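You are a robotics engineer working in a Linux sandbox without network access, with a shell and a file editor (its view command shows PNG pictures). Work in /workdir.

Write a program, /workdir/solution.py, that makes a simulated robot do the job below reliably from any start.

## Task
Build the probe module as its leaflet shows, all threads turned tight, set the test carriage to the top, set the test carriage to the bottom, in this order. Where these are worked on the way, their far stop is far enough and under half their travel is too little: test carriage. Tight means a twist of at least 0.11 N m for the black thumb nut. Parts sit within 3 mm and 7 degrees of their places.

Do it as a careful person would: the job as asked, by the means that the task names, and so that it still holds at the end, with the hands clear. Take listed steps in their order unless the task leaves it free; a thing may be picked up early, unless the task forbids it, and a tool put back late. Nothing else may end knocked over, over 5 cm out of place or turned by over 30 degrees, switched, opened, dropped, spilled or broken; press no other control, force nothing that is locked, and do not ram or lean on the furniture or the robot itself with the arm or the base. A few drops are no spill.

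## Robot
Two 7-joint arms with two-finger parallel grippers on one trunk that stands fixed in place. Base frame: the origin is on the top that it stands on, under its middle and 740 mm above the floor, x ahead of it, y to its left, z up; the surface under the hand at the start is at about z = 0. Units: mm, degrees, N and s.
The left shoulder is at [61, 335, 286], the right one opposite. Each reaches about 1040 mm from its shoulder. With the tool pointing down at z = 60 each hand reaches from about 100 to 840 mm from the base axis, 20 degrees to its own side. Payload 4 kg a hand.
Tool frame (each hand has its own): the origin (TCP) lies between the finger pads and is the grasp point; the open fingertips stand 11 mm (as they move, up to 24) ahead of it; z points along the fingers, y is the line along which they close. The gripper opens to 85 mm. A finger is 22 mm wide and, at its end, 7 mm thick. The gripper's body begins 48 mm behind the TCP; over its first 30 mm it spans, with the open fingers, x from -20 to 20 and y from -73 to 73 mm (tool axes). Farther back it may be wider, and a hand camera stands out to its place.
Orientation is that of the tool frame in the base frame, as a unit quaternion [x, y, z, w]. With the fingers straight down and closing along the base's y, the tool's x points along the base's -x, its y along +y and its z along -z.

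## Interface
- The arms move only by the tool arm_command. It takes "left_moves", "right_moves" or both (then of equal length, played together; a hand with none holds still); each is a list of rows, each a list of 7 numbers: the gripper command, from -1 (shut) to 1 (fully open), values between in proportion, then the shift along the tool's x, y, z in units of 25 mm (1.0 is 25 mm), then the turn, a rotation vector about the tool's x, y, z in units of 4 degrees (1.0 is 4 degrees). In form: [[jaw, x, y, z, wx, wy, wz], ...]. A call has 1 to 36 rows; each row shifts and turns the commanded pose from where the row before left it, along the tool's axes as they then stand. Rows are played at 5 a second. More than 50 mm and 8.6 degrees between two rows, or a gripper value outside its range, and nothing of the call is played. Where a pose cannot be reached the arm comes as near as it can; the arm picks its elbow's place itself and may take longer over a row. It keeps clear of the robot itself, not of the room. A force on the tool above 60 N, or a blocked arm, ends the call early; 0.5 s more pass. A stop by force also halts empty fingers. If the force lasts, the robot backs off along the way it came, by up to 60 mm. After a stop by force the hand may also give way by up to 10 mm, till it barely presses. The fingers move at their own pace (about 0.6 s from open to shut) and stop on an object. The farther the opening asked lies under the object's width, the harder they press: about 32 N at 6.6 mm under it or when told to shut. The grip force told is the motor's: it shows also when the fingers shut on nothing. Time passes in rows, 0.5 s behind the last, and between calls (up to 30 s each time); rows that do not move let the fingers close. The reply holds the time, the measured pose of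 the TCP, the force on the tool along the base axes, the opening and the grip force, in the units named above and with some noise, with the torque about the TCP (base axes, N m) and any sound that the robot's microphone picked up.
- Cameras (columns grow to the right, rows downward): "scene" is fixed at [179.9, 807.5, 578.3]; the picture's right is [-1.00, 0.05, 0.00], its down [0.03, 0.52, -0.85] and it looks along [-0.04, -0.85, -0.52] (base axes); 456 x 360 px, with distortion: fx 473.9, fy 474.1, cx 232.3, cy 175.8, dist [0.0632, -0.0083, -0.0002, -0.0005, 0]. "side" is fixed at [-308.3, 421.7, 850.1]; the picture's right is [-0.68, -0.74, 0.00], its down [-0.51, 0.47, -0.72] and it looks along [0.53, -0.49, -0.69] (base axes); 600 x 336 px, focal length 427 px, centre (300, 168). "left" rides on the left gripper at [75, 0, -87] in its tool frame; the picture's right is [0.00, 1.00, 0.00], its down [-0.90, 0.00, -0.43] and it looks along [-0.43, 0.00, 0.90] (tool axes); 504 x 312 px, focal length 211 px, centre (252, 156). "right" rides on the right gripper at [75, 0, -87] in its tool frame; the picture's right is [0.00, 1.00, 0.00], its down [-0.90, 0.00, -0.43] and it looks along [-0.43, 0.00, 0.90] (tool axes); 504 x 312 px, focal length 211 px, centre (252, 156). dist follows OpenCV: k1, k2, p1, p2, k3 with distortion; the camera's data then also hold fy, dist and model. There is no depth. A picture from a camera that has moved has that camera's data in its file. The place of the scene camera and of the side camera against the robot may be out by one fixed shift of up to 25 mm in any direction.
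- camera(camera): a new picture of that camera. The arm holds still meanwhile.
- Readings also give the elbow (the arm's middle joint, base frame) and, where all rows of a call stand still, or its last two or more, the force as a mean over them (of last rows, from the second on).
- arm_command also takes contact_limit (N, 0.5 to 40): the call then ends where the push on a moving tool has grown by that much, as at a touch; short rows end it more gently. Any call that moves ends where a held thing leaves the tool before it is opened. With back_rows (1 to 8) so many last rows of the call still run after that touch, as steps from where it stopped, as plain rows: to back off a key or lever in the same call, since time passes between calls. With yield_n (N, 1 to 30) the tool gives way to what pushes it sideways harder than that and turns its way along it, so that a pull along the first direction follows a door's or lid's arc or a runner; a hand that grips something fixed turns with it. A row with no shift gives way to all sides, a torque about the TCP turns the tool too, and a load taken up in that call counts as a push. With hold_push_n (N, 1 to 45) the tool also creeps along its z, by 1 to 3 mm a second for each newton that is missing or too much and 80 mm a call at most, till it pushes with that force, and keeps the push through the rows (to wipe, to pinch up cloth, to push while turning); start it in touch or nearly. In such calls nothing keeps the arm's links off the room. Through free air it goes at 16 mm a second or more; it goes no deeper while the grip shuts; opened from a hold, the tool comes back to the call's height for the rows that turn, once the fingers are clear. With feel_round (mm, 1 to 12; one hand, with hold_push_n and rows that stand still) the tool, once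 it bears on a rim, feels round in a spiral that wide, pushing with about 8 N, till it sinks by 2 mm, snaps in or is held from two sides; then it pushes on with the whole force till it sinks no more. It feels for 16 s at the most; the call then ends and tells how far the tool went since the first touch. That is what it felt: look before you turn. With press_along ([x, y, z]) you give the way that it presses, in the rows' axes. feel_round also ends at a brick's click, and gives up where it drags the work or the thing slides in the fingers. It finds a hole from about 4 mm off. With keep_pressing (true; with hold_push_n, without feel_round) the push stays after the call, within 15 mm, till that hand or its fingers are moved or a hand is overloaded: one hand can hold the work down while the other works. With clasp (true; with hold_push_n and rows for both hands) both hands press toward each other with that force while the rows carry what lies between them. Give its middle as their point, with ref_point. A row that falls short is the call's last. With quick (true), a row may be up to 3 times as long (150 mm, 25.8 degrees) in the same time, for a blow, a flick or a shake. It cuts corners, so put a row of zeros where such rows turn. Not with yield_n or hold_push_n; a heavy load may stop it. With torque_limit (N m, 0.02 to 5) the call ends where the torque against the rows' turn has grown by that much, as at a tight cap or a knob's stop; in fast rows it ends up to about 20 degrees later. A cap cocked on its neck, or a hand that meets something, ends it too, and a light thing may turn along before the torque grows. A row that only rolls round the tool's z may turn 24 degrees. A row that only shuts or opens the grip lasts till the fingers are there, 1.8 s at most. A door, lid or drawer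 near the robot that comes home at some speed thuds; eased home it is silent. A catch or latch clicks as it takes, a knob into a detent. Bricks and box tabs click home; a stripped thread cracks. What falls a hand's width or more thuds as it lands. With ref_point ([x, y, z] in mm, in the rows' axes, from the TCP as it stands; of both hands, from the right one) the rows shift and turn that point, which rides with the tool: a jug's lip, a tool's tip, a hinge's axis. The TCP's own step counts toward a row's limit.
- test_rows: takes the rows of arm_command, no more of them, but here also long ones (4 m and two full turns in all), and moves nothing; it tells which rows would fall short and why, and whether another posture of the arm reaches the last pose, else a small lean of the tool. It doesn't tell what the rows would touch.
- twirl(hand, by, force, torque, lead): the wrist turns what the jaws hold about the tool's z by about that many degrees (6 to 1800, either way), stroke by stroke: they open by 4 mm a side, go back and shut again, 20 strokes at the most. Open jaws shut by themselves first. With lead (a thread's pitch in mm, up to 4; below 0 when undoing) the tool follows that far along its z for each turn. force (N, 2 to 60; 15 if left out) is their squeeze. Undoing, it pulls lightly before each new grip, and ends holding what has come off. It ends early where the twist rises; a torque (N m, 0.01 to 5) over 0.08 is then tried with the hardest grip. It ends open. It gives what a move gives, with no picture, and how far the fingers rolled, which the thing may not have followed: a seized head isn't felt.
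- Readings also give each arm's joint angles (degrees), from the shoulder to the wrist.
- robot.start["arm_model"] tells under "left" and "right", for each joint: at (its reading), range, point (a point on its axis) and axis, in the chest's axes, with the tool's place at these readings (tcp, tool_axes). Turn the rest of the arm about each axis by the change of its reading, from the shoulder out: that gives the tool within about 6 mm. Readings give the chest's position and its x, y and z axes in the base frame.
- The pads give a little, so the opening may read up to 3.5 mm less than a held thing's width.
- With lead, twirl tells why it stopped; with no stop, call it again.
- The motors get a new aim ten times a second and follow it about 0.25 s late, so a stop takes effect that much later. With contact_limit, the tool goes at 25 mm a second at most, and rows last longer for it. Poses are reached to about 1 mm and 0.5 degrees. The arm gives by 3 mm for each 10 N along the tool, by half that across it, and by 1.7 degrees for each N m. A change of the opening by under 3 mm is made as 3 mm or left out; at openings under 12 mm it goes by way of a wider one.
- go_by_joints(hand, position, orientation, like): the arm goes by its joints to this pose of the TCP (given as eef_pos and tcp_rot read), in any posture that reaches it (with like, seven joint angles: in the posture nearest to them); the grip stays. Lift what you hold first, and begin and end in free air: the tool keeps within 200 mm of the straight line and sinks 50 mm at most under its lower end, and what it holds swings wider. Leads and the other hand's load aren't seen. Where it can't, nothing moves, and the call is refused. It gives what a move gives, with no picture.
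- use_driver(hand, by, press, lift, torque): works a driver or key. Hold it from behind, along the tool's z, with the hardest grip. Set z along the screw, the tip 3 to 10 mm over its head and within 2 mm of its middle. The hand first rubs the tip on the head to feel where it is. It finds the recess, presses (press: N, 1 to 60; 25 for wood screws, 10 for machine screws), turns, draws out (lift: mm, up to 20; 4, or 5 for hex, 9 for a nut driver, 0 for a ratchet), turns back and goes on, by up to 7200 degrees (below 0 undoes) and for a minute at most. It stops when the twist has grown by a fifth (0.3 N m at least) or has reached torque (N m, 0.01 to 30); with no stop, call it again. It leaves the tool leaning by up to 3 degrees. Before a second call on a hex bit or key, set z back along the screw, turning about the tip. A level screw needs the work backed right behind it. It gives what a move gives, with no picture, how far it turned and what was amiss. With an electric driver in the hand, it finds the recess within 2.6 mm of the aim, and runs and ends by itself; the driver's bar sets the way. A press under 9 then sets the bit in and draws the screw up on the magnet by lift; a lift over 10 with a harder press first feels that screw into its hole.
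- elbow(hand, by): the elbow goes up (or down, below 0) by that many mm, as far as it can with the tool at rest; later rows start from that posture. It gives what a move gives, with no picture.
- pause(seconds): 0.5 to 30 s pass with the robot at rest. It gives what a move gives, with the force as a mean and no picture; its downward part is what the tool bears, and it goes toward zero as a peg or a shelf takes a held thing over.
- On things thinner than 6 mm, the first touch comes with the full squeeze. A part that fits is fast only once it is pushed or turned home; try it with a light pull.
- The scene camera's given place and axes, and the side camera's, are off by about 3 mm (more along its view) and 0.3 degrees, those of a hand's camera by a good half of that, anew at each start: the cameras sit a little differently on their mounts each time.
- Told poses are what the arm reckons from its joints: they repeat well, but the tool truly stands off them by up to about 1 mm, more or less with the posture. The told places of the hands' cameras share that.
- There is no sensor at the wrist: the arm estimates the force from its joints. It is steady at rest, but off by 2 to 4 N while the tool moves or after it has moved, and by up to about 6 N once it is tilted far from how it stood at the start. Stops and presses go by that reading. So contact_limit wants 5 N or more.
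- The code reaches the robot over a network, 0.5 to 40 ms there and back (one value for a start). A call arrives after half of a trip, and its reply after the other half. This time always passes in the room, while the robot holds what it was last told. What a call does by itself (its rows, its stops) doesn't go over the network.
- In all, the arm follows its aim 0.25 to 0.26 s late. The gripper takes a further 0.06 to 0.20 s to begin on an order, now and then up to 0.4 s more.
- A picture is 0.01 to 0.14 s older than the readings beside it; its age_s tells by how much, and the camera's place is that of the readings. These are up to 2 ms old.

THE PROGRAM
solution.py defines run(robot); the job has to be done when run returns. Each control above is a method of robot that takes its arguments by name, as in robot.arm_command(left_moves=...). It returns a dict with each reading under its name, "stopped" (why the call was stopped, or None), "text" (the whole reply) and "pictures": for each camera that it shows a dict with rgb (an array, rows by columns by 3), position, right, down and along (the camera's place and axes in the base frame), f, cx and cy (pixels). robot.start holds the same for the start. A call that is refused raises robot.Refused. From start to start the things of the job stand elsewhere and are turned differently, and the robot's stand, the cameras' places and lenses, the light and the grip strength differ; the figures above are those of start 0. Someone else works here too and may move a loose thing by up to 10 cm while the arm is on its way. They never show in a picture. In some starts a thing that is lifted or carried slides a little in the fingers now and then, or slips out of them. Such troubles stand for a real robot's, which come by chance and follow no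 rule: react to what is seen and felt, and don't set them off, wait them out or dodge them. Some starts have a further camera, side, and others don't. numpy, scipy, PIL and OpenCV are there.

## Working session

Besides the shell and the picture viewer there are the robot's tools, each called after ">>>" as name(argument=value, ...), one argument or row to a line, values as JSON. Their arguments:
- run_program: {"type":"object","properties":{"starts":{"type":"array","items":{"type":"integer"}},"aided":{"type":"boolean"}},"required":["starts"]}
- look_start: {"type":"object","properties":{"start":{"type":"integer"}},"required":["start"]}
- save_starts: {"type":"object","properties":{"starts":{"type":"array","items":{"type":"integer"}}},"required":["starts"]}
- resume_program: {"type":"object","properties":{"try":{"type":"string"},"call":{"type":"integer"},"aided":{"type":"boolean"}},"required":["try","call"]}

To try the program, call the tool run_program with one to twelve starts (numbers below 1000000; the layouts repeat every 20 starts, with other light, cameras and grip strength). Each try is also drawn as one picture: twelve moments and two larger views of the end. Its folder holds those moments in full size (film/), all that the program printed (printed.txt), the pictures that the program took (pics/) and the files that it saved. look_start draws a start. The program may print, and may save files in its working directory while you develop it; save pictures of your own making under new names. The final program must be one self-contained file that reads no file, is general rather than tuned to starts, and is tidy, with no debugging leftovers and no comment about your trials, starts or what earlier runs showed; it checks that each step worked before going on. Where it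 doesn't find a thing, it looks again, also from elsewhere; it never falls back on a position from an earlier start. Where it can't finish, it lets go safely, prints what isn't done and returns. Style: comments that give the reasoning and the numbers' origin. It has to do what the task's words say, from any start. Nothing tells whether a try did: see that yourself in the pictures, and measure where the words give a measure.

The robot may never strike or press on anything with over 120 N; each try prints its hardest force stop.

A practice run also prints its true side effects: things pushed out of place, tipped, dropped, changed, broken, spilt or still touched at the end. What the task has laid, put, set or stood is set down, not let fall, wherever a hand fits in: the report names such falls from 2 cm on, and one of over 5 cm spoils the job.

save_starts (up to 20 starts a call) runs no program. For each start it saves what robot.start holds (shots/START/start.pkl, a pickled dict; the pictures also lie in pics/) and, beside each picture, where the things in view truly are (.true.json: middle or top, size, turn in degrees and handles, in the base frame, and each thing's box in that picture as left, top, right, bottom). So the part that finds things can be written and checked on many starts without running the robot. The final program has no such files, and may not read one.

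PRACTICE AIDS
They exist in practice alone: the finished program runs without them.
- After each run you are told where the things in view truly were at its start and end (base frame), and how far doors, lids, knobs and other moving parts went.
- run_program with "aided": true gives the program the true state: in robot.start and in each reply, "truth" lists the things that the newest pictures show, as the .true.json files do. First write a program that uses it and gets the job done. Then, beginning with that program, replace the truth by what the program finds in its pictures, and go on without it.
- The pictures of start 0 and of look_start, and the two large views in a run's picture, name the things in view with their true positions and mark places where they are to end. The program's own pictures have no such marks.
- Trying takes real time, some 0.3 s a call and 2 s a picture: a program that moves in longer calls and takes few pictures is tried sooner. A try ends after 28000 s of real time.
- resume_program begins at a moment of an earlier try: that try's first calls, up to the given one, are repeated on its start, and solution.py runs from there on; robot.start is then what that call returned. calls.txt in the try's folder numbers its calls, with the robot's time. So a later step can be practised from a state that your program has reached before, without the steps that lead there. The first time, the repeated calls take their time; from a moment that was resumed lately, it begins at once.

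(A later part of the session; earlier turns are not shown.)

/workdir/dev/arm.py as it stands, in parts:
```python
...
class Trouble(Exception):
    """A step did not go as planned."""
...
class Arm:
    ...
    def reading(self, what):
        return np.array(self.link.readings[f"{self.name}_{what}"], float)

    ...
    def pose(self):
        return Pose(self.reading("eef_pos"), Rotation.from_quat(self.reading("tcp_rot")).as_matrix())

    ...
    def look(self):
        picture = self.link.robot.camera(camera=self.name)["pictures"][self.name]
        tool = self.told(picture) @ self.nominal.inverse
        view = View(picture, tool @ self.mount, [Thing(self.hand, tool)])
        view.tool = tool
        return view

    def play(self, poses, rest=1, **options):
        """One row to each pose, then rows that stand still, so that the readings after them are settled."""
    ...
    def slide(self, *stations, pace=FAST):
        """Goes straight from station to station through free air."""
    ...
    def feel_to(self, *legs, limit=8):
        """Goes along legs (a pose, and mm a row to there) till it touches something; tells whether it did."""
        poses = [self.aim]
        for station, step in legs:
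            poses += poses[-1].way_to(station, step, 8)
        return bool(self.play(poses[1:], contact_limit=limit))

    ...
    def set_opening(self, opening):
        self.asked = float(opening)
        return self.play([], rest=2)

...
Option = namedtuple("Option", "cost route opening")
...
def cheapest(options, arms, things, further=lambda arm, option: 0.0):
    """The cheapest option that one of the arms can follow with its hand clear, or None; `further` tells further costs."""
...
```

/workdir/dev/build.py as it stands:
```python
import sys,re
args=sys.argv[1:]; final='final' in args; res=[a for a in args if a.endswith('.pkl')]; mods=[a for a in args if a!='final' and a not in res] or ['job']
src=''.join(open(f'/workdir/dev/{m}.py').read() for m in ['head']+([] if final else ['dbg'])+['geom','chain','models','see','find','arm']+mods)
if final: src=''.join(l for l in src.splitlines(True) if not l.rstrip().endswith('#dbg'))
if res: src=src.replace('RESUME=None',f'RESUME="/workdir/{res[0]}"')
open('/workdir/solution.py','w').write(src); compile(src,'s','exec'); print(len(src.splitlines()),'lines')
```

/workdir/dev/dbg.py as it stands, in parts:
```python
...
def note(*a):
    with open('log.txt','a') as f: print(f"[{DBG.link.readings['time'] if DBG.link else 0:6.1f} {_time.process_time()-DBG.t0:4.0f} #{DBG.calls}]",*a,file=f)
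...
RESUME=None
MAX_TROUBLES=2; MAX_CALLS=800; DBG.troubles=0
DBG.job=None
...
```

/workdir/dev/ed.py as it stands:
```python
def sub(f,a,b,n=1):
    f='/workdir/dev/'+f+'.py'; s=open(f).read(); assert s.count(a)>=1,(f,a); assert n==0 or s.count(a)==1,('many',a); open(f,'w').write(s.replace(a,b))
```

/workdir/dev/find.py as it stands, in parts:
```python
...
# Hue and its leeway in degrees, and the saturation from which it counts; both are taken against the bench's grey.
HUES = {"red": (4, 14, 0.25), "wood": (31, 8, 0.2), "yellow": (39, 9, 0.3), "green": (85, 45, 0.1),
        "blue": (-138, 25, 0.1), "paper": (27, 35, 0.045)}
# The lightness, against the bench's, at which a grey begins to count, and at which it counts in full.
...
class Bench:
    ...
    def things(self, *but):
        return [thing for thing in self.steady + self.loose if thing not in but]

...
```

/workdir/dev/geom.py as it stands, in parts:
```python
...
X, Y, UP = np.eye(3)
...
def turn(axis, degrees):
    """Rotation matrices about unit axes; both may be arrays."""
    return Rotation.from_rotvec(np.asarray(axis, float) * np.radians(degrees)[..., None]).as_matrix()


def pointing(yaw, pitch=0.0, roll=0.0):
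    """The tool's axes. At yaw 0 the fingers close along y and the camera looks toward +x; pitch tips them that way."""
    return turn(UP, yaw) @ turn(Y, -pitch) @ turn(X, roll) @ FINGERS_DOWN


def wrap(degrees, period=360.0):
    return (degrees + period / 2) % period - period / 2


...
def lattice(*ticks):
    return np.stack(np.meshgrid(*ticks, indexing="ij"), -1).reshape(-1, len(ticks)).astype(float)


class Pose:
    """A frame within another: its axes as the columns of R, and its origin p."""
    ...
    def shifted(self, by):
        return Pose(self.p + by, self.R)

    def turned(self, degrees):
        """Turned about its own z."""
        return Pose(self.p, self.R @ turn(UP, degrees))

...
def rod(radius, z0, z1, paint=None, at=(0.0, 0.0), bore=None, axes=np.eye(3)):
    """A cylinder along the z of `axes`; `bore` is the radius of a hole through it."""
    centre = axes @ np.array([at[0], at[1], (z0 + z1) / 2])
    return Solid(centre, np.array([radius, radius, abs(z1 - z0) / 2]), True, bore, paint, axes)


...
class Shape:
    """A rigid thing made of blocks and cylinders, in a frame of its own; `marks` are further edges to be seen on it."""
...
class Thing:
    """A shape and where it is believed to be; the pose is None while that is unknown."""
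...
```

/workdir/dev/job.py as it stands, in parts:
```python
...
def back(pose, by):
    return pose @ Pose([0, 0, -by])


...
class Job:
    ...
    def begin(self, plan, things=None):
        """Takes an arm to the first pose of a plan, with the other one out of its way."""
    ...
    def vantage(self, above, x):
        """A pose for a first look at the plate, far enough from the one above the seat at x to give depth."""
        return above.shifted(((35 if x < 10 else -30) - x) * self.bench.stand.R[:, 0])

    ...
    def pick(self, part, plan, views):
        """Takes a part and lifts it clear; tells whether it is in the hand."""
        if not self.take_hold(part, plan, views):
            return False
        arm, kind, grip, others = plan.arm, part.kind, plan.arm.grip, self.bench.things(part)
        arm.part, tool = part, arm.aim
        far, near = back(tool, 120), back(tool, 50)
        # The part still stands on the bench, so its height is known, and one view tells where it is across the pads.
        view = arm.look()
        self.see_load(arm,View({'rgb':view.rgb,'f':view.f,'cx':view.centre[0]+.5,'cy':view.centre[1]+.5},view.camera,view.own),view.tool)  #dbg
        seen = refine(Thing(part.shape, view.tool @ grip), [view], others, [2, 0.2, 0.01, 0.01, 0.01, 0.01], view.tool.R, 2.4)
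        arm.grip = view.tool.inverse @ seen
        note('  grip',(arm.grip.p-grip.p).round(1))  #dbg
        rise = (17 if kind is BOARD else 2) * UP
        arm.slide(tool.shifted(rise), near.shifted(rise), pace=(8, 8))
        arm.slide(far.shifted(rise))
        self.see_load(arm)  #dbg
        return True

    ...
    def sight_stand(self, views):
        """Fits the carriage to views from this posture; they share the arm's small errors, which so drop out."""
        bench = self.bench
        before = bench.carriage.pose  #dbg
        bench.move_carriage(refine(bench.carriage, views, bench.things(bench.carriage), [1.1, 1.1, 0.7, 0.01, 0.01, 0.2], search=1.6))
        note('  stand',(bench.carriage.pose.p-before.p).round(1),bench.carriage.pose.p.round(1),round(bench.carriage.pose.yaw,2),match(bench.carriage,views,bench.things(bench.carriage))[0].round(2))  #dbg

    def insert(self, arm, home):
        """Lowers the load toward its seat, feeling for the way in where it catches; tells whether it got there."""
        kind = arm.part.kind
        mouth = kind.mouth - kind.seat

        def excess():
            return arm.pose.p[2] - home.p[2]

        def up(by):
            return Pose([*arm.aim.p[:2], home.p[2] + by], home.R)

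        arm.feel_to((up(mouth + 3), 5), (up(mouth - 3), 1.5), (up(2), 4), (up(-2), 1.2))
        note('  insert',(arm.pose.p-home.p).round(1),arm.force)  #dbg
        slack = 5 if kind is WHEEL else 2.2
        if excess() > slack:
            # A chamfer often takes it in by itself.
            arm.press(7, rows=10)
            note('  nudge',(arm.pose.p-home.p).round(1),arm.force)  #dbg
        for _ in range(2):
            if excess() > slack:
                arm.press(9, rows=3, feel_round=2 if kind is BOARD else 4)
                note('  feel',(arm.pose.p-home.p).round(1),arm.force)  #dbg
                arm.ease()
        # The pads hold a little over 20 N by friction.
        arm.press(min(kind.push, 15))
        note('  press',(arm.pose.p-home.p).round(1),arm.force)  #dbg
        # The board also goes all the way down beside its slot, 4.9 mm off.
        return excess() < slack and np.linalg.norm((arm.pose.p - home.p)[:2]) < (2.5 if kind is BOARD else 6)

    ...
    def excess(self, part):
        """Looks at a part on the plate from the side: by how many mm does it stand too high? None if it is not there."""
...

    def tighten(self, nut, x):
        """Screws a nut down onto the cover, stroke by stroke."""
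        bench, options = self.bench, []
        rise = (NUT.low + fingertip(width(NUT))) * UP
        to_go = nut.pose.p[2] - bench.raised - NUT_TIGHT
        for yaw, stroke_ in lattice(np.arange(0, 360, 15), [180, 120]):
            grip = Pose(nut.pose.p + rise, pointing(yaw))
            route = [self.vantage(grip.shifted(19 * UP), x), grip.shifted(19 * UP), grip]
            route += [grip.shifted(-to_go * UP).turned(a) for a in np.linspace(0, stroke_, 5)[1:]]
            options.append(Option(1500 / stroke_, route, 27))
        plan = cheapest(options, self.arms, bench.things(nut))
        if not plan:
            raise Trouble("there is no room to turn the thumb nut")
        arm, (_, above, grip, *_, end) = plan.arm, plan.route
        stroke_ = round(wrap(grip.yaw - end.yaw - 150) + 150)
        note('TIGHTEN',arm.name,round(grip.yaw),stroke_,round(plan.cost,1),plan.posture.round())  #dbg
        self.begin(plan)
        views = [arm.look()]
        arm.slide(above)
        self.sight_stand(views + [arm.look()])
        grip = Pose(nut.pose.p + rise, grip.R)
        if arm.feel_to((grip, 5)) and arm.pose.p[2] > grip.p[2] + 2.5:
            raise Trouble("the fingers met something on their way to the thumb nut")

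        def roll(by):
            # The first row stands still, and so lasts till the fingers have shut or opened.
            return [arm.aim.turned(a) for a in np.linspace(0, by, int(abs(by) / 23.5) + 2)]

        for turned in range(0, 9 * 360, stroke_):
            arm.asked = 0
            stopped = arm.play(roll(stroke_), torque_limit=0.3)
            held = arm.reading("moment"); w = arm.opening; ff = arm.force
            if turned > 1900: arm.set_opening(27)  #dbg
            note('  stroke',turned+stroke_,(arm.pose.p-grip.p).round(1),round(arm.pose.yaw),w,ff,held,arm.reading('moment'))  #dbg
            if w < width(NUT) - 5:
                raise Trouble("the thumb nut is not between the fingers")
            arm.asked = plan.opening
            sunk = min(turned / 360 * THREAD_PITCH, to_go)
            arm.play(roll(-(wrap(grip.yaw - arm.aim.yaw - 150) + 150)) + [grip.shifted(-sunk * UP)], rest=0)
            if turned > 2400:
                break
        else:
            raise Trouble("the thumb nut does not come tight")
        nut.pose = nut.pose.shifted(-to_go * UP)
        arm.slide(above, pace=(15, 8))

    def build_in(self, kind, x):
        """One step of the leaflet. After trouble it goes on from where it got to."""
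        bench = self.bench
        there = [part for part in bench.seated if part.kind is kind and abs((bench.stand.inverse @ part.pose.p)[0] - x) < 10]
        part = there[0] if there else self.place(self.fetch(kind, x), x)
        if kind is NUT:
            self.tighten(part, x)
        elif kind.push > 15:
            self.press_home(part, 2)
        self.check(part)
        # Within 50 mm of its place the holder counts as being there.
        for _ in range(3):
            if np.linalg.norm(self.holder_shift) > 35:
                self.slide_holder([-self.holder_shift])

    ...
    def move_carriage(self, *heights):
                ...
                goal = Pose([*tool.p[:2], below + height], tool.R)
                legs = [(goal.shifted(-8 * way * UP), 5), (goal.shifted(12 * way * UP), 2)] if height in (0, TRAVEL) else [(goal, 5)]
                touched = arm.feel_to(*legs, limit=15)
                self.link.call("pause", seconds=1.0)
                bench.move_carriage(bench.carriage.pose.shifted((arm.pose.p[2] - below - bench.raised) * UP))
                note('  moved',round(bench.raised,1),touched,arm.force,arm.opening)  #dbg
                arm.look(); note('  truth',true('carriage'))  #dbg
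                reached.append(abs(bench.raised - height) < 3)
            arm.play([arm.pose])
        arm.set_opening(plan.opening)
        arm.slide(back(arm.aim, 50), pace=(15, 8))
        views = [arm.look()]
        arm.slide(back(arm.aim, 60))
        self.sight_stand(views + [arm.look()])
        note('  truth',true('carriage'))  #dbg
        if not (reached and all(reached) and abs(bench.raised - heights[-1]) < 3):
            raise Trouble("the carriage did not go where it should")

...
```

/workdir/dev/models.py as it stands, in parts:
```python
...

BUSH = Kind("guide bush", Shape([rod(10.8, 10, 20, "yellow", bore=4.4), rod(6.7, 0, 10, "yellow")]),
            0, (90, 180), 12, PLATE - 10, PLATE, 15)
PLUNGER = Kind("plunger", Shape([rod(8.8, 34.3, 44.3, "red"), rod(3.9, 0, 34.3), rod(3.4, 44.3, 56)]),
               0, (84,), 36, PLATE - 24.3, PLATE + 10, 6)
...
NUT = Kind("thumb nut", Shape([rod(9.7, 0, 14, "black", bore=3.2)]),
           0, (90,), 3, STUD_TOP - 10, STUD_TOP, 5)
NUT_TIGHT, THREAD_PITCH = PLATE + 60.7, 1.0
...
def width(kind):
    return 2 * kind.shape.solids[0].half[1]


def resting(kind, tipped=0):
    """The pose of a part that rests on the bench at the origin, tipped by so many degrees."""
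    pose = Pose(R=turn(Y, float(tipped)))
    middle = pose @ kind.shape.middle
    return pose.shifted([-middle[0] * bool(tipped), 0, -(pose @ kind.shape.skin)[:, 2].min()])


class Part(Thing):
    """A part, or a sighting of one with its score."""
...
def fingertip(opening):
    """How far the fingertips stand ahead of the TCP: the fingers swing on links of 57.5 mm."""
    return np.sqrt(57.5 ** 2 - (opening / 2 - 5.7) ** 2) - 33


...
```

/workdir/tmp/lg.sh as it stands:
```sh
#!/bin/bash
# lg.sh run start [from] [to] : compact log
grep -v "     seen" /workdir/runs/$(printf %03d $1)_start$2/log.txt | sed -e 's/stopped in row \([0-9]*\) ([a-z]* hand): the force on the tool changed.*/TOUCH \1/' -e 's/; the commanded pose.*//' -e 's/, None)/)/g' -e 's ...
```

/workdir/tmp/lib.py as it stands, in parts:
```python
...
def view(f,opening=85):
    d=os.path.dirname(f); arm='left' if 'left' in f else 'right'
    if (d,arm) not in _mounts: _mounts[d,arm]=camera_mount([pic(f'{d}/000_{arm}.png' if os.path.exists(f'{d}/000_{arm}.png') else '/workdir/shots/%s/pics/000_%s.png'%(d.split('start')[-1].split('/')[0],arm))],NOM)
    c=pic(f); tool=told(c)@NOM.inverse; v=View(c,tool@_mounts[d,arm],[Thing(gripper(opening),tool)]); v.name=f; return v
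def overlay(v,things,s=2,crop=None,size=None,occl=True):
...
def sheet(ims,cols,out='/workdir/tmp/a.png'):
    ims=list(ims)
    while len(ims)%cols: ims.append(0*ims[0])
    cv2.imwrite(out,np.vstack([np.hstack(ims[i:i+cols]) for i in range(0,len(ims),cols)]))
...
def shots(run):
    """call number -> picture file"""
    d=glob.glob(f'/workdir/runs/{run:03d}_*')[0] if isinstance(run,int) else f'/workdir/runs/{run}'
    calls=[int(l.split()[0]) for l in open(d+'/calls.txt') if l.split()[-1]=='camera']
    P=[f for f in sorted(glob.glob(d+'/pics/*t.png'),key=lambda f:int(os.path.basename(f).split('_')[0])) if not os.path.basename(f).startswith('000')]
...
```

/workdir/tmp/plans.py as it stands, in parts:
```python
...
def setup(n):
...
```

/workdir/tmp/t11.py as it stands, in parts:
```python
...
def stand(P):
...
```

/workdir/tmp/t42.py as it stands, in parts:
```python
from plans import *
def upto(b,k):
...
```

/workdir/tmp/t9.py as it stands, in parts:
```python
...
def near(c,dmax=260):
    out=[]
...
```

```bash
cd /workdir/dev && cat > /tmp/e.py <<'E'
from ed import sub
s=open('job.py').read()
a=s.index('    def tighten(self, nut, x):'); b=s.index('    def build_in(self, kind, x):')
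s=s[:a]+'''    def tighten(self, nut, x):
        """Screws a nut down onto the cover, stroke by stroke, till it is tight."""
        bench, options = self.bench, []
        rise = (NUT.low + fingertip(width(NUT))) * UP
        to_go = nut.pose.p[2] - bench.raised - NUT_TIGHT
        for yaw, sweep in lattice(np.arange(0, 360, 15), [180, 120]):
            grip = Pose(nut.pose.p + rise, pointing(yaw))
            route = [self.vantage(grip.shifted(19 * UP), x), grip.shifted(19 * UP), grip]
            route += [grip.shifted(-to_go * UP).turned(a) for a in np.linspace(0, sweep, 5)[1:]]
            options.append(Option(1500 / sweep, route, 27))
        plan = cheapest(options, self.arms, bench.things(nut))
        if not plan:
            raise Trouble("there is no room to turn the thumb nut")
        arm, (_, above, grip, *_, end) = plan.arm, plan.route
        note('TIGHTEN',arm.name,round(grip.yaw),round(end.yaw),round(plan.cost,1),plan.posture.round())  #dbg
        self.begin(plan)
        views = [arm.look()]
        arm.slide(above)
        self.sight_stand(views + [arm.look()])
        grip = Pose(nut.pose.p + rise, grip.R)
        if arm.feel_to((grip, 5)) and arm.pose.p[2] > grip.p[2] + 2.5:
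            raise Trouble("the fingers met something on their way to the thumb nut")

        def rolled(pose):
            return wrap(grip.yaw - pose.yaw - 150) + 150

        def roll(by, sink=0.0):
            # The first row stands still, and so lasts till the fingers have shut or opened.
            return [arm.aim.turned(share * by).shifted(-share * sink * UP) for share in np.linspace(0, 1, int(abs(by) / 23.5) + 2)]

        # The wrist's torque reading wanders by 0.15 N m, so the nut counts as tight once three strokes running have been
        # stopped by 0.3 N m. With a weak grip the pads slip first; that takes 0.2 N m, and is given two turns to spare.
        balked = 0
        while balked < 3 and to_go > -2 * THREAD_PITCH:
            arm.asked = 0
            # The hand bears down a little, or it would lift the carriage by the nut.
            stopped = arm.play(roll(rolled(end), 1.5), **({"torque_limit": 0.3} if to_go < THREAD_PITCH / 2 else {}))
            if arm.opening < width(NUT) - 5:
                raise Trouble("the thumb nut is not between the fingers")
            balked = balked + 1 if stopped else 0
            advance = max(rolled(arm.pose), 10) / 360 * THREAD_PITCH
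            nut.pose = nut.pose.shifted(-np.clip(to_go, 0, advance) * UP)
            to_go -= advance
            note('  stroke',round(to_go,2),(arm.pose.p-nut.pose.p-rise).round(1),round(rolled(arm.pose)),arm.opening,arm.force,arm.reading('moment'))  #dbg
            arm.asked = plan.opening
            arm.play(roll(-rolled(arm.aim)) + [Pose(nut.pose.p + rise, grip.R)], rest=0)
        arm.slide(above, pace=(15, 8))

'''+s[b:]
open('job.py','w').write(s)
sub('job','''            arm.play([arm.pose])
        arm.set_opening(plan.opening)''','''            # The hand gives way after a touch, and takes the carriage with it.
            arm.play([arm.pose.shifted(-2 * (heights[-1] == 0) * UP)])
        arm.set_opening(plan.opening)''')
sub('job','''        # The board also goes all the way down beside its slot, 4.9 mm off.
        return excess() < slack and''','''        # It may have slid down in the fingers; 3 mm past the mouth it stays in when let go, and is then checked by eye.
        # The board also goes all the way down beside its slot, 4.9 mm off.
        return excess() < min(mouth - 3, 8) and''')
sub('find','''"yellow": (39, 9, 0.3), "green": (85, 45, 0.1),
        "blue"''','''"yellow": (36.5, 6, 0.3), "brass": (43.5, 6, 0.3),
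        "green": (85, 45, 0.1), "blue"''')
sub('models','''rod(10.8, 10, 20, "yellow", bore=4.4), rod(6.7, 0, 10, "yellow")''','''rod(10.8, 10, 20, "brass", bore=4.4), rod(6.7, 0, 10, "brass")''')
sub('job','''        far, near = back(tool, 120), back(tool, 50)
        # The part''','''        # The part''')
sub('job','''        arm.slide(tool.shifted(rise), near.shifted(rise), pace=(8, 8))
        arm.slide(far.shifted(rise))''','''        arm.slide(tool.shifted(rise), back(tool, 50).shifted(rise), pace=(8, 8))
        arm.slide(back(tool, 120).shifted(rise))''')
E
python /tmp/e.py 2>&1 || PYTHONPATH=. python /tmp/e.py; cd .. && python dev/build.py && cd tmp && export OMP_NUM_THREADS=1 OPENBLAS_NUM_THREADS=1 && (python t26.py 0 1 2 3 4 5 6 7 8 9 > o1 & python t26.py 10 11 12 13 14 15 16 17 18 19 > o2; wait; cat o1 o2 | cut -c1-330)
```

```text
Traceback (most recent call last):
  File "/tmp/e.py", line 1, in <module>
    from ed import sub
ModuleNotFoundError: No module named 'ed'
2016 lines
0 [ 0.3  0.6 -0. ] 7 strangers 10 MISS [] [] 12 35 s 488
1 [ 0.6  1.1 -0. ] 7 strangers 9 MISS [] ['plunger [419, 225, 8] t85 0.30', 'FALSE spare thumb nut [267, 409, 7] t0 0.37'] 9 35 s 502
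2 [-1.8 -0.1 -0. ] 7 strangers 13 MISS [] ['sensor board [224, 202, 20] t0 0.32'] 8 20 s 507
3 [-0.9 -0.4 -0. ] 7 strangers 9 MISS [] ['holder [319, 78, 12] t0 0.33', 'FALSE sensor board [549, -76, 3] t89 0.28'] 15 37 s 517
4 [-0.5  0.6  0. ] 7 strangers 5 MISS [] ['FALSE holder [325, 238, 12] t0 0.50', 'sensor board [369, 227, 20] t0 0.29'] 15 48 s 517
5 [-0.1 -0.5  0. ] 7 strangers 5 MISS [] ['FALSE holder [140, 125, 12] t0 0.49', 'sensor board [183, 134, 20] t0 0.36', 'encoder wheel [254, 61, 6] t0 0.26', 'FALSE spare thumb nut [510, -7, 7] t0 0.40'] 8 19 s 517
6 [-0.4  0.7  0. ] 7 strangers 12 MISS [] [] 9 19 s 517
7 [0.3 0.2 0. ] 7 strangers 6 MISS [] ['FALSE spare thumb nut [266, 409, 7] t0 0.35'] 9 28 s 517
8 [-0.1  0.3 -0. ] 7 strangers 9 MISS [] ['sensor board [381, 120, 20] t0 0.32'] 13 31 s 517
9 [-0.8  0.  -0. ] 7 strangers 8 MISS [] ['sensor board [345, 176, 20] t0 0.33'] 12 33 s 517
10 [ 0.8 -0.   0. ] 7 strangers 6 MISS [] ['FALSE spare thumb nut [267, 408, 7] t0 0.34'] 9 27 s 487
11 [-0.  -0.5 -0. ] 7 strangers 8 MISS [] ['sensor board [327, 261, 20] t0 0.35'] 12 26 s 499
12 [ 0.2  0.8 -0. ] 7 strangers 5 MISS [] ['FALSE thumb nut [334, 32, 7] t0 0.37', 'sensor board [332, 228, 20] t0 0.30', 'FALSE spare guide bush [335, 356, 10] t0 0.33'] 9 50 s 515
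13 [ 0.6  0.5 -0. ] 7 strangers 11 MISS [] [] 11 22 s 515
14 [ 0.4  1.8 -0. ] 7 strangers 5 MISS [] ['spacer tube [500, -186, 29] t0 0.36', 'spacer tube [436, -59, 29] t0 0.34', 'sensor board [313, 167, 20] t0 0.31'] 9 46 s 517
15 [-0.3  0.  -0. ] 7 strangers 10 MISS [] ['sensor board [317, 178, 20] t0 0.35'] 11 20 s 517
16 [-0.3  0.3 -0. ] 7 strangers 6 MISS [] [] 8 20 s 517
17 [-0.1 -0.8 -0. ] 6 strangers 11 MISS ['encoder wheel'] ['spacer tube [289, -296, 29] t0 0.36', 'plunger [241, 217, 33] t0 0.32', 'sensor board [281, 207, 20] t0 0.27'] 7 67 s 519
18 [ 0.9 -0.7  0. ] 7 strangers 5 MISS [] ['sensor board [461, 194, 20] t0 0.32'] 10 23 s 519
19 [-0.1  0.7  0. ] 7 strangers 4 MISS [] ['sensor board [392, 251, 20] t0 0.35', 'holder [358, 278, 12] t0 0.34'] 12 23 s 519
```

```bash
cd /workdir && sed -i 's/MAX_TROUBLES=2; MAX_CALLS=800/MAX_TROUBLES=3; MAX_CALLS=900/' dev/dbg.py && python dev/build.py && cd tmp && export OMP_NUM_THREADS=1 && cat > t45.py <<'E'
from t42 import *
S.Job.sight_stand=lambda *a:None
for n in (0,):
    F,job,b=setup(n); upto(b,9); F.width=lambda a:19.5
    for x in(49,):
        nut=S.Part(S.NUT,b.stand@S.Pose([x,0,S.NUT.seat])); b.seated.append(nut)
        S.note=print; t=time.time(); job.tighten(nut,x); print(time.time()-t,F.r['time'],nut.pose.p)
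E
python t45.py | cut -c1-150
```

```text
2016 lines
TIGHTEN right 75 -105 18.1 [ 19.  54. -82.  99.  55.  78. 143.]
Traceback (most recent call last):
  File "/workdir/tmp/t45.py", line 7, in <module>
    S.note=print; t=time.time(); job.tighten(nut,x); print(time.time()-t,F.r['time'],nut.pose.p)
                                 ~~~~~~~~~~~^^^^^^^
  File "/workdir/solution.py", line 1873, in tighten
    stopped = arm.play(roll(rolled(end), 1.5), **({"torque_limit": 0.3} if to_go < THREAD_PITCH / 2 else {}))
  File "/workdir/solution.py", line 1075, in play
    stopped = self.call("arm_command", **{f"{self.name}_moves": rows[first:first + 36]}, **options)
  File "/workdir/solution.py", line 1081, in call
    stopped = self.link.call(control, **arguments)
  File "/workdir/solution.py", line 1001, in call
    self.readings = getattr(self.robot, control)(**arguments)
                    ~~~~~~~~~~~~~~~~~~~~~~~~~~~~^^^^^^^^^^^^^
  File "/workdir/solution.py", line 28, in f
    try: r=getattr(s.robot,name)(**k)
           ~~~~~~~~~~~~~~~~~~~~~^^^^^
  File "/workdir/tmp/fake.py", line 22, in arm_command
    r=np.array(r); assert np.linalg.norm(r[1:4])<=2 and -1<=r[0]<=1 and (np.linalg.norm(r[4:])<=2.15 or (abs(r[6])<=6 and not r[1:6].round(6).any())),r
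                          ^^^^^^^^^^^^^^^^^^^^^^^^^^^^^^^^^^^^^^^^^^^^^^^^^^^^^^^^^^^^^^^^^^^^^^^^^^^^^^^^^^^^^^^^^^^^^^^^^^^^^^^^^^^^^^^^^^^^^^^^^^^
AssertionError: [-1.   0.   0.   0.  -0.  -0.   5.6]
```

```bash
cd /workdir/dev && cat > /tmp/e.py <<'E'
from ed import sub
sub('job','''        def roll(by, sink=0.0):
            # The first row stands still, and so lasts till the fingers have shut or opened.
            return [arm.aim.turned(share * by).shifted(-share * sink * UP) for share in np.linspace(0, 1, int(abs(by) / 23.5) + 2)]
''','''        def roll(pose, by):
            return [pose.turned(a) for a in np.linspace(0, by, int(abs(by) / 23.5) + 2)]
''')
sub('job','''            # The hand bears down a little, or it would lift the carriage by the nut.
            stopped = arm.play(roll(rolled(end), 1.5), **({"torque_limit": 0.3} if to_go < THREAD_PITCH / 2 else {}))
''','''            # A first row that stands still lasts till the fingers are shut or open. The hand then bears down a little,
            # or it would lift the carriage by the nut.
            limit = {"torque_limit": 0.3} if to_go < THREAD_PITCH / 2 else {}
            stopped = arm.play([arm.aim] + roll(arm.aim.shifted(-1.5 * UP), rolled(end)), **limit)
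''')
sub('job','roll(-rolled(arm.aim)) +','roll(arm.aim, -rolled(arm.aim)) +')
E
PYTHONPATH=. python /tmp/e.py; cd .. && python dev/build.py && cd tmp && OMP_NUM_THREADS=1 python t45.py | cut -c1-150 | tail -5
```

```text
2017 lines
  stroke -0.7 [ 0.  -0.  -1.5] 180 19.5 [0. 0. 0.] [0. 0. 0.]
  stroke -1.2 [ 0.  -0.  -1.5] 180 19.5 [0. 0. 0.] [0. 0. 0.]
  stroke -1.7 [ 0.  -0.  -1.5] 180 19.5 [0. 0. 0.] [0. 0. 0.]
  stroke -2.2 [ 0.  -0.  -1.5] 180 19.5 [0. 0. 0.] [0. 0. 0.]
1.0475480556488037 99.99993229485851 [344.   55.  115.7]
```

>>> run_program(
  starts=[21,23],
  aided=true,
)

```text
start 21: the program crashed; ended at 1556 s after 901 calls; force stops 0; side effects: none; picture: runs/026_start21/film.png
truly, at the start (base frame, mm): brass guide bush middle [239.0, 24.0, 10.0], turned -48.0 degrees; red probe plunger middle [418.0, 224.0, 8.0], turned 24.0 degrees; blue coil spring middle [281.0, -69.0, 17.0], turned 147.0 degrees; green sensor board middle [440.0, 289.0, 20.0], turned -60.0 degrees; small square motor middle [133.0, -237.0, 21.0], turned 45.0 degrees; spacer tube middle [96.0, -11.0, 29.0], turned 24.0 degrees; spacer tube middle [385.0, -290.0, 29.0], turned 171.0 degrees; white module cover middle [389.0, -74.0, 30.0], turned 41.0 degrees; yellow encoder wheel middle [319.0, -198.0, 6.0], turned 79.0 degrees; black thumb nut middle [164.0, 25.0, 7.0], turned -146.0 degrees; black thumb nut middle [256.0, -200.0, 7.0], turned 62.0 degrees; test carriage middle [415.0, 53.0, 63.0], slid to 0.0 (shut 0.0, open 150.0); probe module leaflet middle [622.0, -206.0, 133.0], turned -92.0 degrees; wooden parts holder middle [402.0, 267.0, 12.0], turned -60.0 degrees
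truly, at the end (base frame, mm): brass guide bush middle [321.0, 55.0, 55.0], turned -162.0 degrees; red probe plunger middle [418.0, 224.0, 8.0], turned 24.0 degrees; blue coil spring middle [281.0, -69.0, 17.0], turned 147.0 degrees; green sensor board middle [440.0, 289.0, 20.0], turned -60.0 degrees; small square motor middle [133.0, -237.0, 21.0], turned 45.0 degrees; spacer tube middle [96.0, -11.0, 29.0], turned 24.0 degrees; spacer tube middle [385.0, -290.0, 29.0], turned 171.0 degrees; white module cover middle [389.0, -74.0, 30.0], turned 41.0 degrees; yellow encoder wheel middle [319.0, -198.0, 6.0], turned 79.0 degrees; black thumb nut middle [164.0, 25.0, 7.0], turned -146.0 degrees; black thumb nut middle [256.0, -200.0, 7.0], turned 62.0 degrees; test carriage middle [415.0, 53.0, 63.0], slid to 0.0 (shut 0.0, open 150.0); wooden parts holder middle [402.0, 267.0, 12.0], turned -60.0 degrees; white safety link middle [265.0, 355.0, 14.0], turned -90.0 degrees; yellow fuse module middle [335.0, 355.0, 14.0], turned -90.0 degrees; purple motor driver middle [405.0, 355.0, 13.0], turned -90.0 degrees
truly, parts that move: test carriage slides from 0 (shut) to 150 (open) mm: 0 at the start, 0 to 66.1 on the way, 0 at the end
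practice: too many calls

start 23: the program ran to its end; ended at 313 s after 185 calls; force stops 0; side effects: none; picture: runs/026_start23/film.png
truly, at the start (base frame, mm): brass guide bush middle [186.0, -92.0, 10.0], turned -36.0 degrees; red probe plunger middle [485.0, 178.0, 28.0], turned -114.0 degrees; blue coil spring middle [184.0, 121.0, 17.0], turned -140.0 degrees; green sensor board middle [358.0, 55.0, 20.0], turned -120.0 degrees; small square motor middle [389.0, -124.0, 21.0], turned -58.0 degrees; spacer tube middle [385.0, -256.0, 29.0], turned 150.0 degrees; spacer tube middle [449.0, -136.0, 29.0], turned -46.0 degrees; white module cover middle [280.0, -243.0, 30.0], turned 85.0 degrees; yellow encoder wheel middle [319.0, -353.0, 6.0], turned -88.0 degrees; black thumb nut middle [461.0, -188.0, 7.0], turned 107.0 degrees; black thumb nut middle [281.0, -37.0, 7.0], turned -116.0 degrees; test carriage middle [415.0, 3.0, 63.0], slid to 0.0 (shut 0.0, open 150.0); wooden parts holder middle [320.0, 77.0, 12.0], turned -120.0 degrees; probe module leaflet middle [626.0, -267.0, 133.0], turned -90.0 degrees; yellow fuse module middle [335.0, 305.0, 14.0], turned -90.0 degrees; purple motor driver middle [405.0, 305.0, 13.0], turned -90.0 degrees
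truly, at the end (base frame, mm): brass guide bush middle [321.0, 5.0, 55.0], turned -79.0 degrees; red probe plunger middle [320.0, 5.0, 59.0], turned -68.0 degrees; blue coil spring middle [320.0, 6.0, 92.0], turned -140.0 degrees; green sensor board middle [342.0, 5.0, 75.0], turned -90.0 degrees; small square motor middle [389.0, -124.0, 21.0], turned -58.0 degrees; spacer tube middle [385.0, -256.0, 29.0], turned 150.0 degrees; spacer tube middle [449.0, -136.0, 29.0], turned -46.0 degrees; white module cover middle [280.0, -243.0, 30.0], turned 85.0 degrees; yellow encoder wheel middle [319.0, -353.0, 6.0], turned -88.0 degrees; black thumb nut middle [461.0, -188.0, 7.0], turned 107.0 degrees; black thumb nut middle [281.0, -37.0, 7.0], turned -116.0 degrees; test carriage middle [415.0, 3.0, 63.0], slid to 0.0 (shut 0.0, open 150.0)
truly, parts that move: test carriage slides from 0 (shut) to 150 (open) mm: 0 at the start, 0 to 0 on the way, 0 at the end
Stopped, because practice: the holder cannot be moved. Not done: the sensor board, the motor, the encoder wheel, the spacer tube, the spacer tube, the cover, the thumb nut, the thumb nut, the carriage's run to the top and the bottom.
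```

```bash
cd /workdir; W=190 tmp/lg.sh 26 21 | grep -v "in hand" | sed -n '/STEP 11/,$p' | head -70; echo; W=190 tmp/lg.sh 26 23 | grep -v "in hand" | sed -n '/STEP 9/,$p'
```

```text
258#114] STEP 11
258#114] PLAN plunger [420.1 226.3 7.2] 85 -66 0.38 none [([418, 224, 8], 86, 24.0)]
258#114] INSPECT [420. 226. 7.] left 60 0 1.1
264#118] INSPECT [311. 56. 0.] left 90 40 5.8
272#122] INSPECT [428. 206. 7.] left 120 0 2.0
279#126] INSPECT [391. 56. 0.] left 90 40 5.0
287#131] INSPECT [510. 180. 0.] left 150 0 1.8
297#136] PLAN plunger [418.5 222.5 7.9] 84 -61 0.44 none [([418, 224, 8], 86, 24.0)]
297#136] INSPECT [418. 223. 8.] left 180 0 0.9
302#139] INSPECT [356. 390. 28.] left -150 0 0.8
306#142] PLAN plunger [417.9 222.9 6.3] 87 -62 0.46 none [([418, 224, 8], 86, 24.0)]
306#142] INSPECT [418. 223. 6.] left 180 0 0.8
311#145] INSPECT [355. 390. 28.] left -120 0 0.9
315#148] PLAN plunger [417.8 223.9 6.7] 86 -62 0.45 none [([418, 224, 8], 86, 24.0)]
315#148] INSPECT [418. 224. 7.] left -150 0 0.8
320#151] PLAN plunger [417.7 223.2 6.8] 86 -59 0.42 none [([418, 224, 8], 86, 24.0)]
320#151] INSPECT [418. 223. 7.] left -150 0 0.7
324#154] INSPECT [311. 56. 0.] left 90 40 4.9
332#158] INSPECT [432. 210. 7.] left 180 0 1.2
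339#162] INSPECT [391. 56. 0.] left -90 40 3.7
345#165] INSPECT [310. 180. 0.] left 120 0 2.0
352#168] INSPECT [418. 224. 6.] left 120 0 0.9
356#171] INSPECT [345. 398. 28.] left 180 0 0.8
361#174] PLAN plunger [418.2 222.9 7.1] 85 -61 0.49 none [([418, 224, 8], 86, 24.0)]
361#174] INSPECT [418. 223. 7.] left 180 0 0.8
366#177] INSPECT [356. 389. 28.] left -150 0 0.7
370#180] PLAN plunger [417.8 223.6 7. ] 86 -62 0.45 none [([418, 224, 8], 86, 24.0)]
370#180] INSPECT [418. 224. 7.] left 150 0 0.8
375#183] INSPECT [311. 56. 0.] left 90 40 4.6
383#187] INSPECT [430. 206. 8.] left 180 0 1.9
390#191] INSPECT [391. 56. 0.] left -90 40 5.0
397#194] INSPECT [310. 180. 0.] left -120 0 1.6
403#197] INSPECT [510. 180. 0.] left -120 0 0.9
408#201] INSPECT [310. 350. 0.] left -60 0 1.4
413#204] PLAN plunger [418.7 224.2 6. ] 88 -64 0.43 none [([418, 224, 8], 86, 24.0)]
413#204] INSPECT [419. 224. 6.] left -90 0 0.8
418#207] PLAN plunger [417.7 224.1 8.1] 84 -60 0.46 none [([418, 224, 8], 86, 24.0)]
418#207] INSPECT [418. 224. 8.] left -90 0 0.8
421#210] PLAN plunger [417.6 224.2 8.2] 83 -60 0.47 none [([418, 224, 8], 86, 24.0)]
421#210] INSPECT [418. 224. 8.] left -90 0 0.2
425#213] PLAN plunger [417.8 224.3 8. ] 84 -60 0.47 none [([418, 224, 8], 86, 24.0)]
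425#213] INSPECT [418. 224. 8.] left -60 0 0.9
430#216] INSPECT [311. 56. 0.] left 90 40 7.7
442#220] INSPECT [429. 208. 7.] left 150 0 1.4
449#224] INSPECT [391. 56. 0.] left -90 40 3.7
456#227] INSPECT [510. 180. 0.] left 150 0 1.8
462#230] PLAN plunger [418.2 222.8 7.8] 84 -61 0.43 none [([418, 224, 8], 86, 24.0)]
462#230] INSPECT [418. 223. 8.] left 150 20 1.5
466#233] PLAN plunger [418.3 223.4 7.4] 85 -61 0.46 none [([418, 224, 8], 86, 24.0)]
466#233] INSPECT [418. 223. 7.] left 180 0 1.1
470#236] INSPECT [311. 56. 0.] left 90 40 3.4
478#240] INSPECT [391. 56. 0.] left 90 40 2.6
481#243] INSPECT [310. 180. 0.] left 180 0 2.1
489#247] INSPECT [510. 180. 0.] left 150 0 1.4
496#251] PLAN plunger [418. 223. 7.6] 84 -61 0.43 none [([418, 224, 8], 86, 24.0)]
496#251] INSPECT [418. 223. 8.] left 180 0 0.8
501#254] INSPECT [311. 56. 0.] left 90 40 3.6
508#258] INSPECT [429. 208. 7.] left 120 0 1.3
515#262] INSPECT [391. 56. 0.] left 90 40 3.9
524#267] INSPECT [310. 180. 0.] left 60 0 1.9
532#271] PLAN plunger [416.9 223.3 6.9] 86 -60 0.35 none [([418, 224, 8], 86, 24.0)]
532#271] INSPECT [417. 223. 7.] left 90 0 0.6
536#274] INSPECT [341. 396. 28.] left 120 0 0.9
541#277] INSPECT [311. 56. 0.] left 90 40 5.1
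549#281] INSPECT [402. 191. 8.] left 90 0 1.4
556#285] INSPECT [391. 56. 0.] left 90 40 4.8
564#289] INSPECT [510. 180. 0.] left 150 0 1.4
575#294] INSPECT [310. 180. 0.] left 120 0 1.1
581#298] INSPECT [419. 224. 7.] left 120 0 0.5
585#301] PLAN plunger [417.4 222.6 7.9] 84 -59 0.42 none [([418, 224, 8], 86, 24.0)]

232#120] STEP 9
232#120] PLAN sensor board [358.4 55.7 20. ] 0 -25 0.53 none [([358, 55, 20], 0, -120.0)]
232#120] INSPECT [358. 56. 20.] right -30 0 0.7
235#123] PLAN sensor board [359.1 54.6 20. ] 0 -29 0.32 none [([358, 55, 20], 0, -120.0)]
235#123] HOLDER [358. 55. -0.] [0. 50. 0.] right 10.8
241#128] near 0.65 [0.09 0.01 0.03] [0.69] [319.9 77.6 12. ] 0.0 -29.8 [([320, 77, 12], 0, -120.0)]
246#131] shut 36.0 23.0 [-0.1 -0.1 -0.4] [1.3 0.8 2.3]
251#134] ease [0.1 -0.3 0. ] [0.5 -0.1 1. ] [1. 0. 1.2]
254#136] INSPECT [359. 105. 20.] right -30 0 1.3
256#139] PLAN sensor board [358.2 103.9 20. ] 0 -29 0.4 right yaw -29 lean 0 open 50 cost 2.6 tipped None [55. 37. -0. 82. 0. 61. 96.] [([359, 104, 20], 0, -120.0)]
260#142] PLAN sensor board [358. 104.5 20. ] 0 -31 0.49 right yaw -31 lean 0 open 50 cost 2.5 tipped None [55. 37. -0. 82. 0. 61. 94.] [([359, 104, 20], 0, -120.0)]
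262#144] near 0.51 [0.04 -0.07 0.03] [0.69] [358.5 104.1 20. ] 0.0 -29.2 [([359, 104, 20], 0, -120.0)]
268#147] shut 36.0 23.0 [-0. -0.2 -0.2] [2.2 0. 1.2]
268#148] grip [-2. 0. -0.]
271#151] PLACE sensor board yaw 0 cost 0.9 [46. 27. -0. 94. 0. 59. 134.]
276#156] stand [0.2 0.1 -0.5] [345.1 5.6 0.3] 0.31 0.74
277#158] > arm_command TOUCH 24
282#158] insert [-0.1 0.3 8.5] [0.4 0.8 1.8]
285#159] nudge [0.1 0.6 8.4] [-0.3 -0.4 7.9]
285#160] > arm_command the right tool went since the first touch: [0.7, -0.6, -8.9] | stopped in row 3 (right hand): it sank and bears again, or is held from two sides
288#160] feel [0.9 0.1 -0.4] [2.4 -0.4 2.8]
289#162] ease [0. 0.4 0.1] [2.4 -0.4 2.8] [2.4 0.3 1.8]
291#163] press [1. 0.6 -0.5] [0.1 -2.9 14.2]
292#165] ease [0. 0. 0.2] [0.1 -2.9 14.2] [1.9 0.2 2. ]
298#170] CHECK sensor board [0. 0. -0.5] 0.6 0.55 else [-0.7 0. 3. ] 0.31 [0.3 -0.1 -0. ] right 0 [341.9 5.6 75.3] [([342, 5, 75], 0, -90.0)]
298#170] TROUBLE the holder cannot be moved
298#170] back off [[342., 135., 137.]]
301#174] CHECK sensor board [0. 0. -0.5] 0.59 0.55 else [-0.7 0. 3. ] 0.3 [0.3 -0.2 -0. ] right 0 [341.9 5.6 75.3] [([342, 5, 75], 0, -90.0)]
301#174] TROUBLE the holder cannot be moved
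301#174] back off [[342., 135., 137.]]
304#178] CHECK sensor board [0. 0. -0.5] 0.59 0.54 else [-0.7 0. 3. ] 0.31 [0.3 -0.2 0. ] right 0 [341.9 5.6 75.3] [([342, 5, 75], 0, -90.0)]
304#178] TROUBLE the holder cannot be moved
304#178] back off [[342., 135., 137.]]
307#182] CHECK sensor board [0. 0. -0.5] 0.6 0.55 else [-0.7 0. 3. ] 0.32 [0.3 -0.2 0. ] right 0 [341.9 5.6 75.3] [([342, 5, 75], 0, -90.0)]
307#182] TROUBLE the holder cannot be moved
307#182] back off [[342., 135., 137.]]
312#185] END 9
```

```bash
cd /workdir && grep "  shut" runs/026_start23/log.txt | cut -c1-80; grep "  shut" runs/026_start21/log.txt | cut -c1-80; cd tmp && export OMP_NUM_THREADS=1 && cat > t52.py <<'E'
from lib import *
S=shots('026_start21'); ims=[]
p=Part(PLUNGER,Pose([418,224,0],turn(UP,-62.))@resting(PLUNGER,84))
big=Thing(Shape([rod(60,0,10)]),Pose([418,234,0]))
for c in (136,142,148,151,174,204):
    ims.append(overlay(view(S[c]),[],crop=big,size=340))
sheet(ims,3)
E
python t52.py
```

```text
[ 128.9   33 #44]   shut 21.6 22.9 [-0.  -0.  -0.2] [0.3 2.3 2.1]
[ 168.5   36 #72]   shut 18.0 22.9 [-0.3  0.  -0.2] [0.2 1.  1.8]
[ 209.0   38 #101]   shut 12.0 23.1 [-0.   0.2 -0.2] [0.4 0.1 1.9]
[ 246.4   41 #131]   shut 36.0 23.0 [-0.1 -0.1 -0.4] [1.3 0.8 2.3]
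[ 268.0   44 #147]   shut 36.0 23.0 [-0.  -0.2 -0.2] [2.2 0.  1.2]
[ 142.2   44 #45]   shut 0.0 21.8 [ 0.5 -0.2 -0.4] [-0.8 -1.3 -1.9]
[ 217.5   62 #91]   shut 21.9 27.1 [-0.1 -0.3  0. ] [0.8 0.6 0.2]
[ 889.7  237 #481]   shut 15.9 [0.8 0.4 0.4] [ 4.8  1.6 -1.2]
[ 956.8  252 #526]   shut 15.7 [ 0.1  0.3 -0.1] [2.6 1.3 0.4]
[1298.4  340 #723]   shut 15.9 [-1.  -0.  -0.1] [-5.  -1.  -0.4]
[1384.9  356 #791]   shut 15.9 [-0.2 -0.2  0.6] [-1.8 -0.8 -0.6]
```

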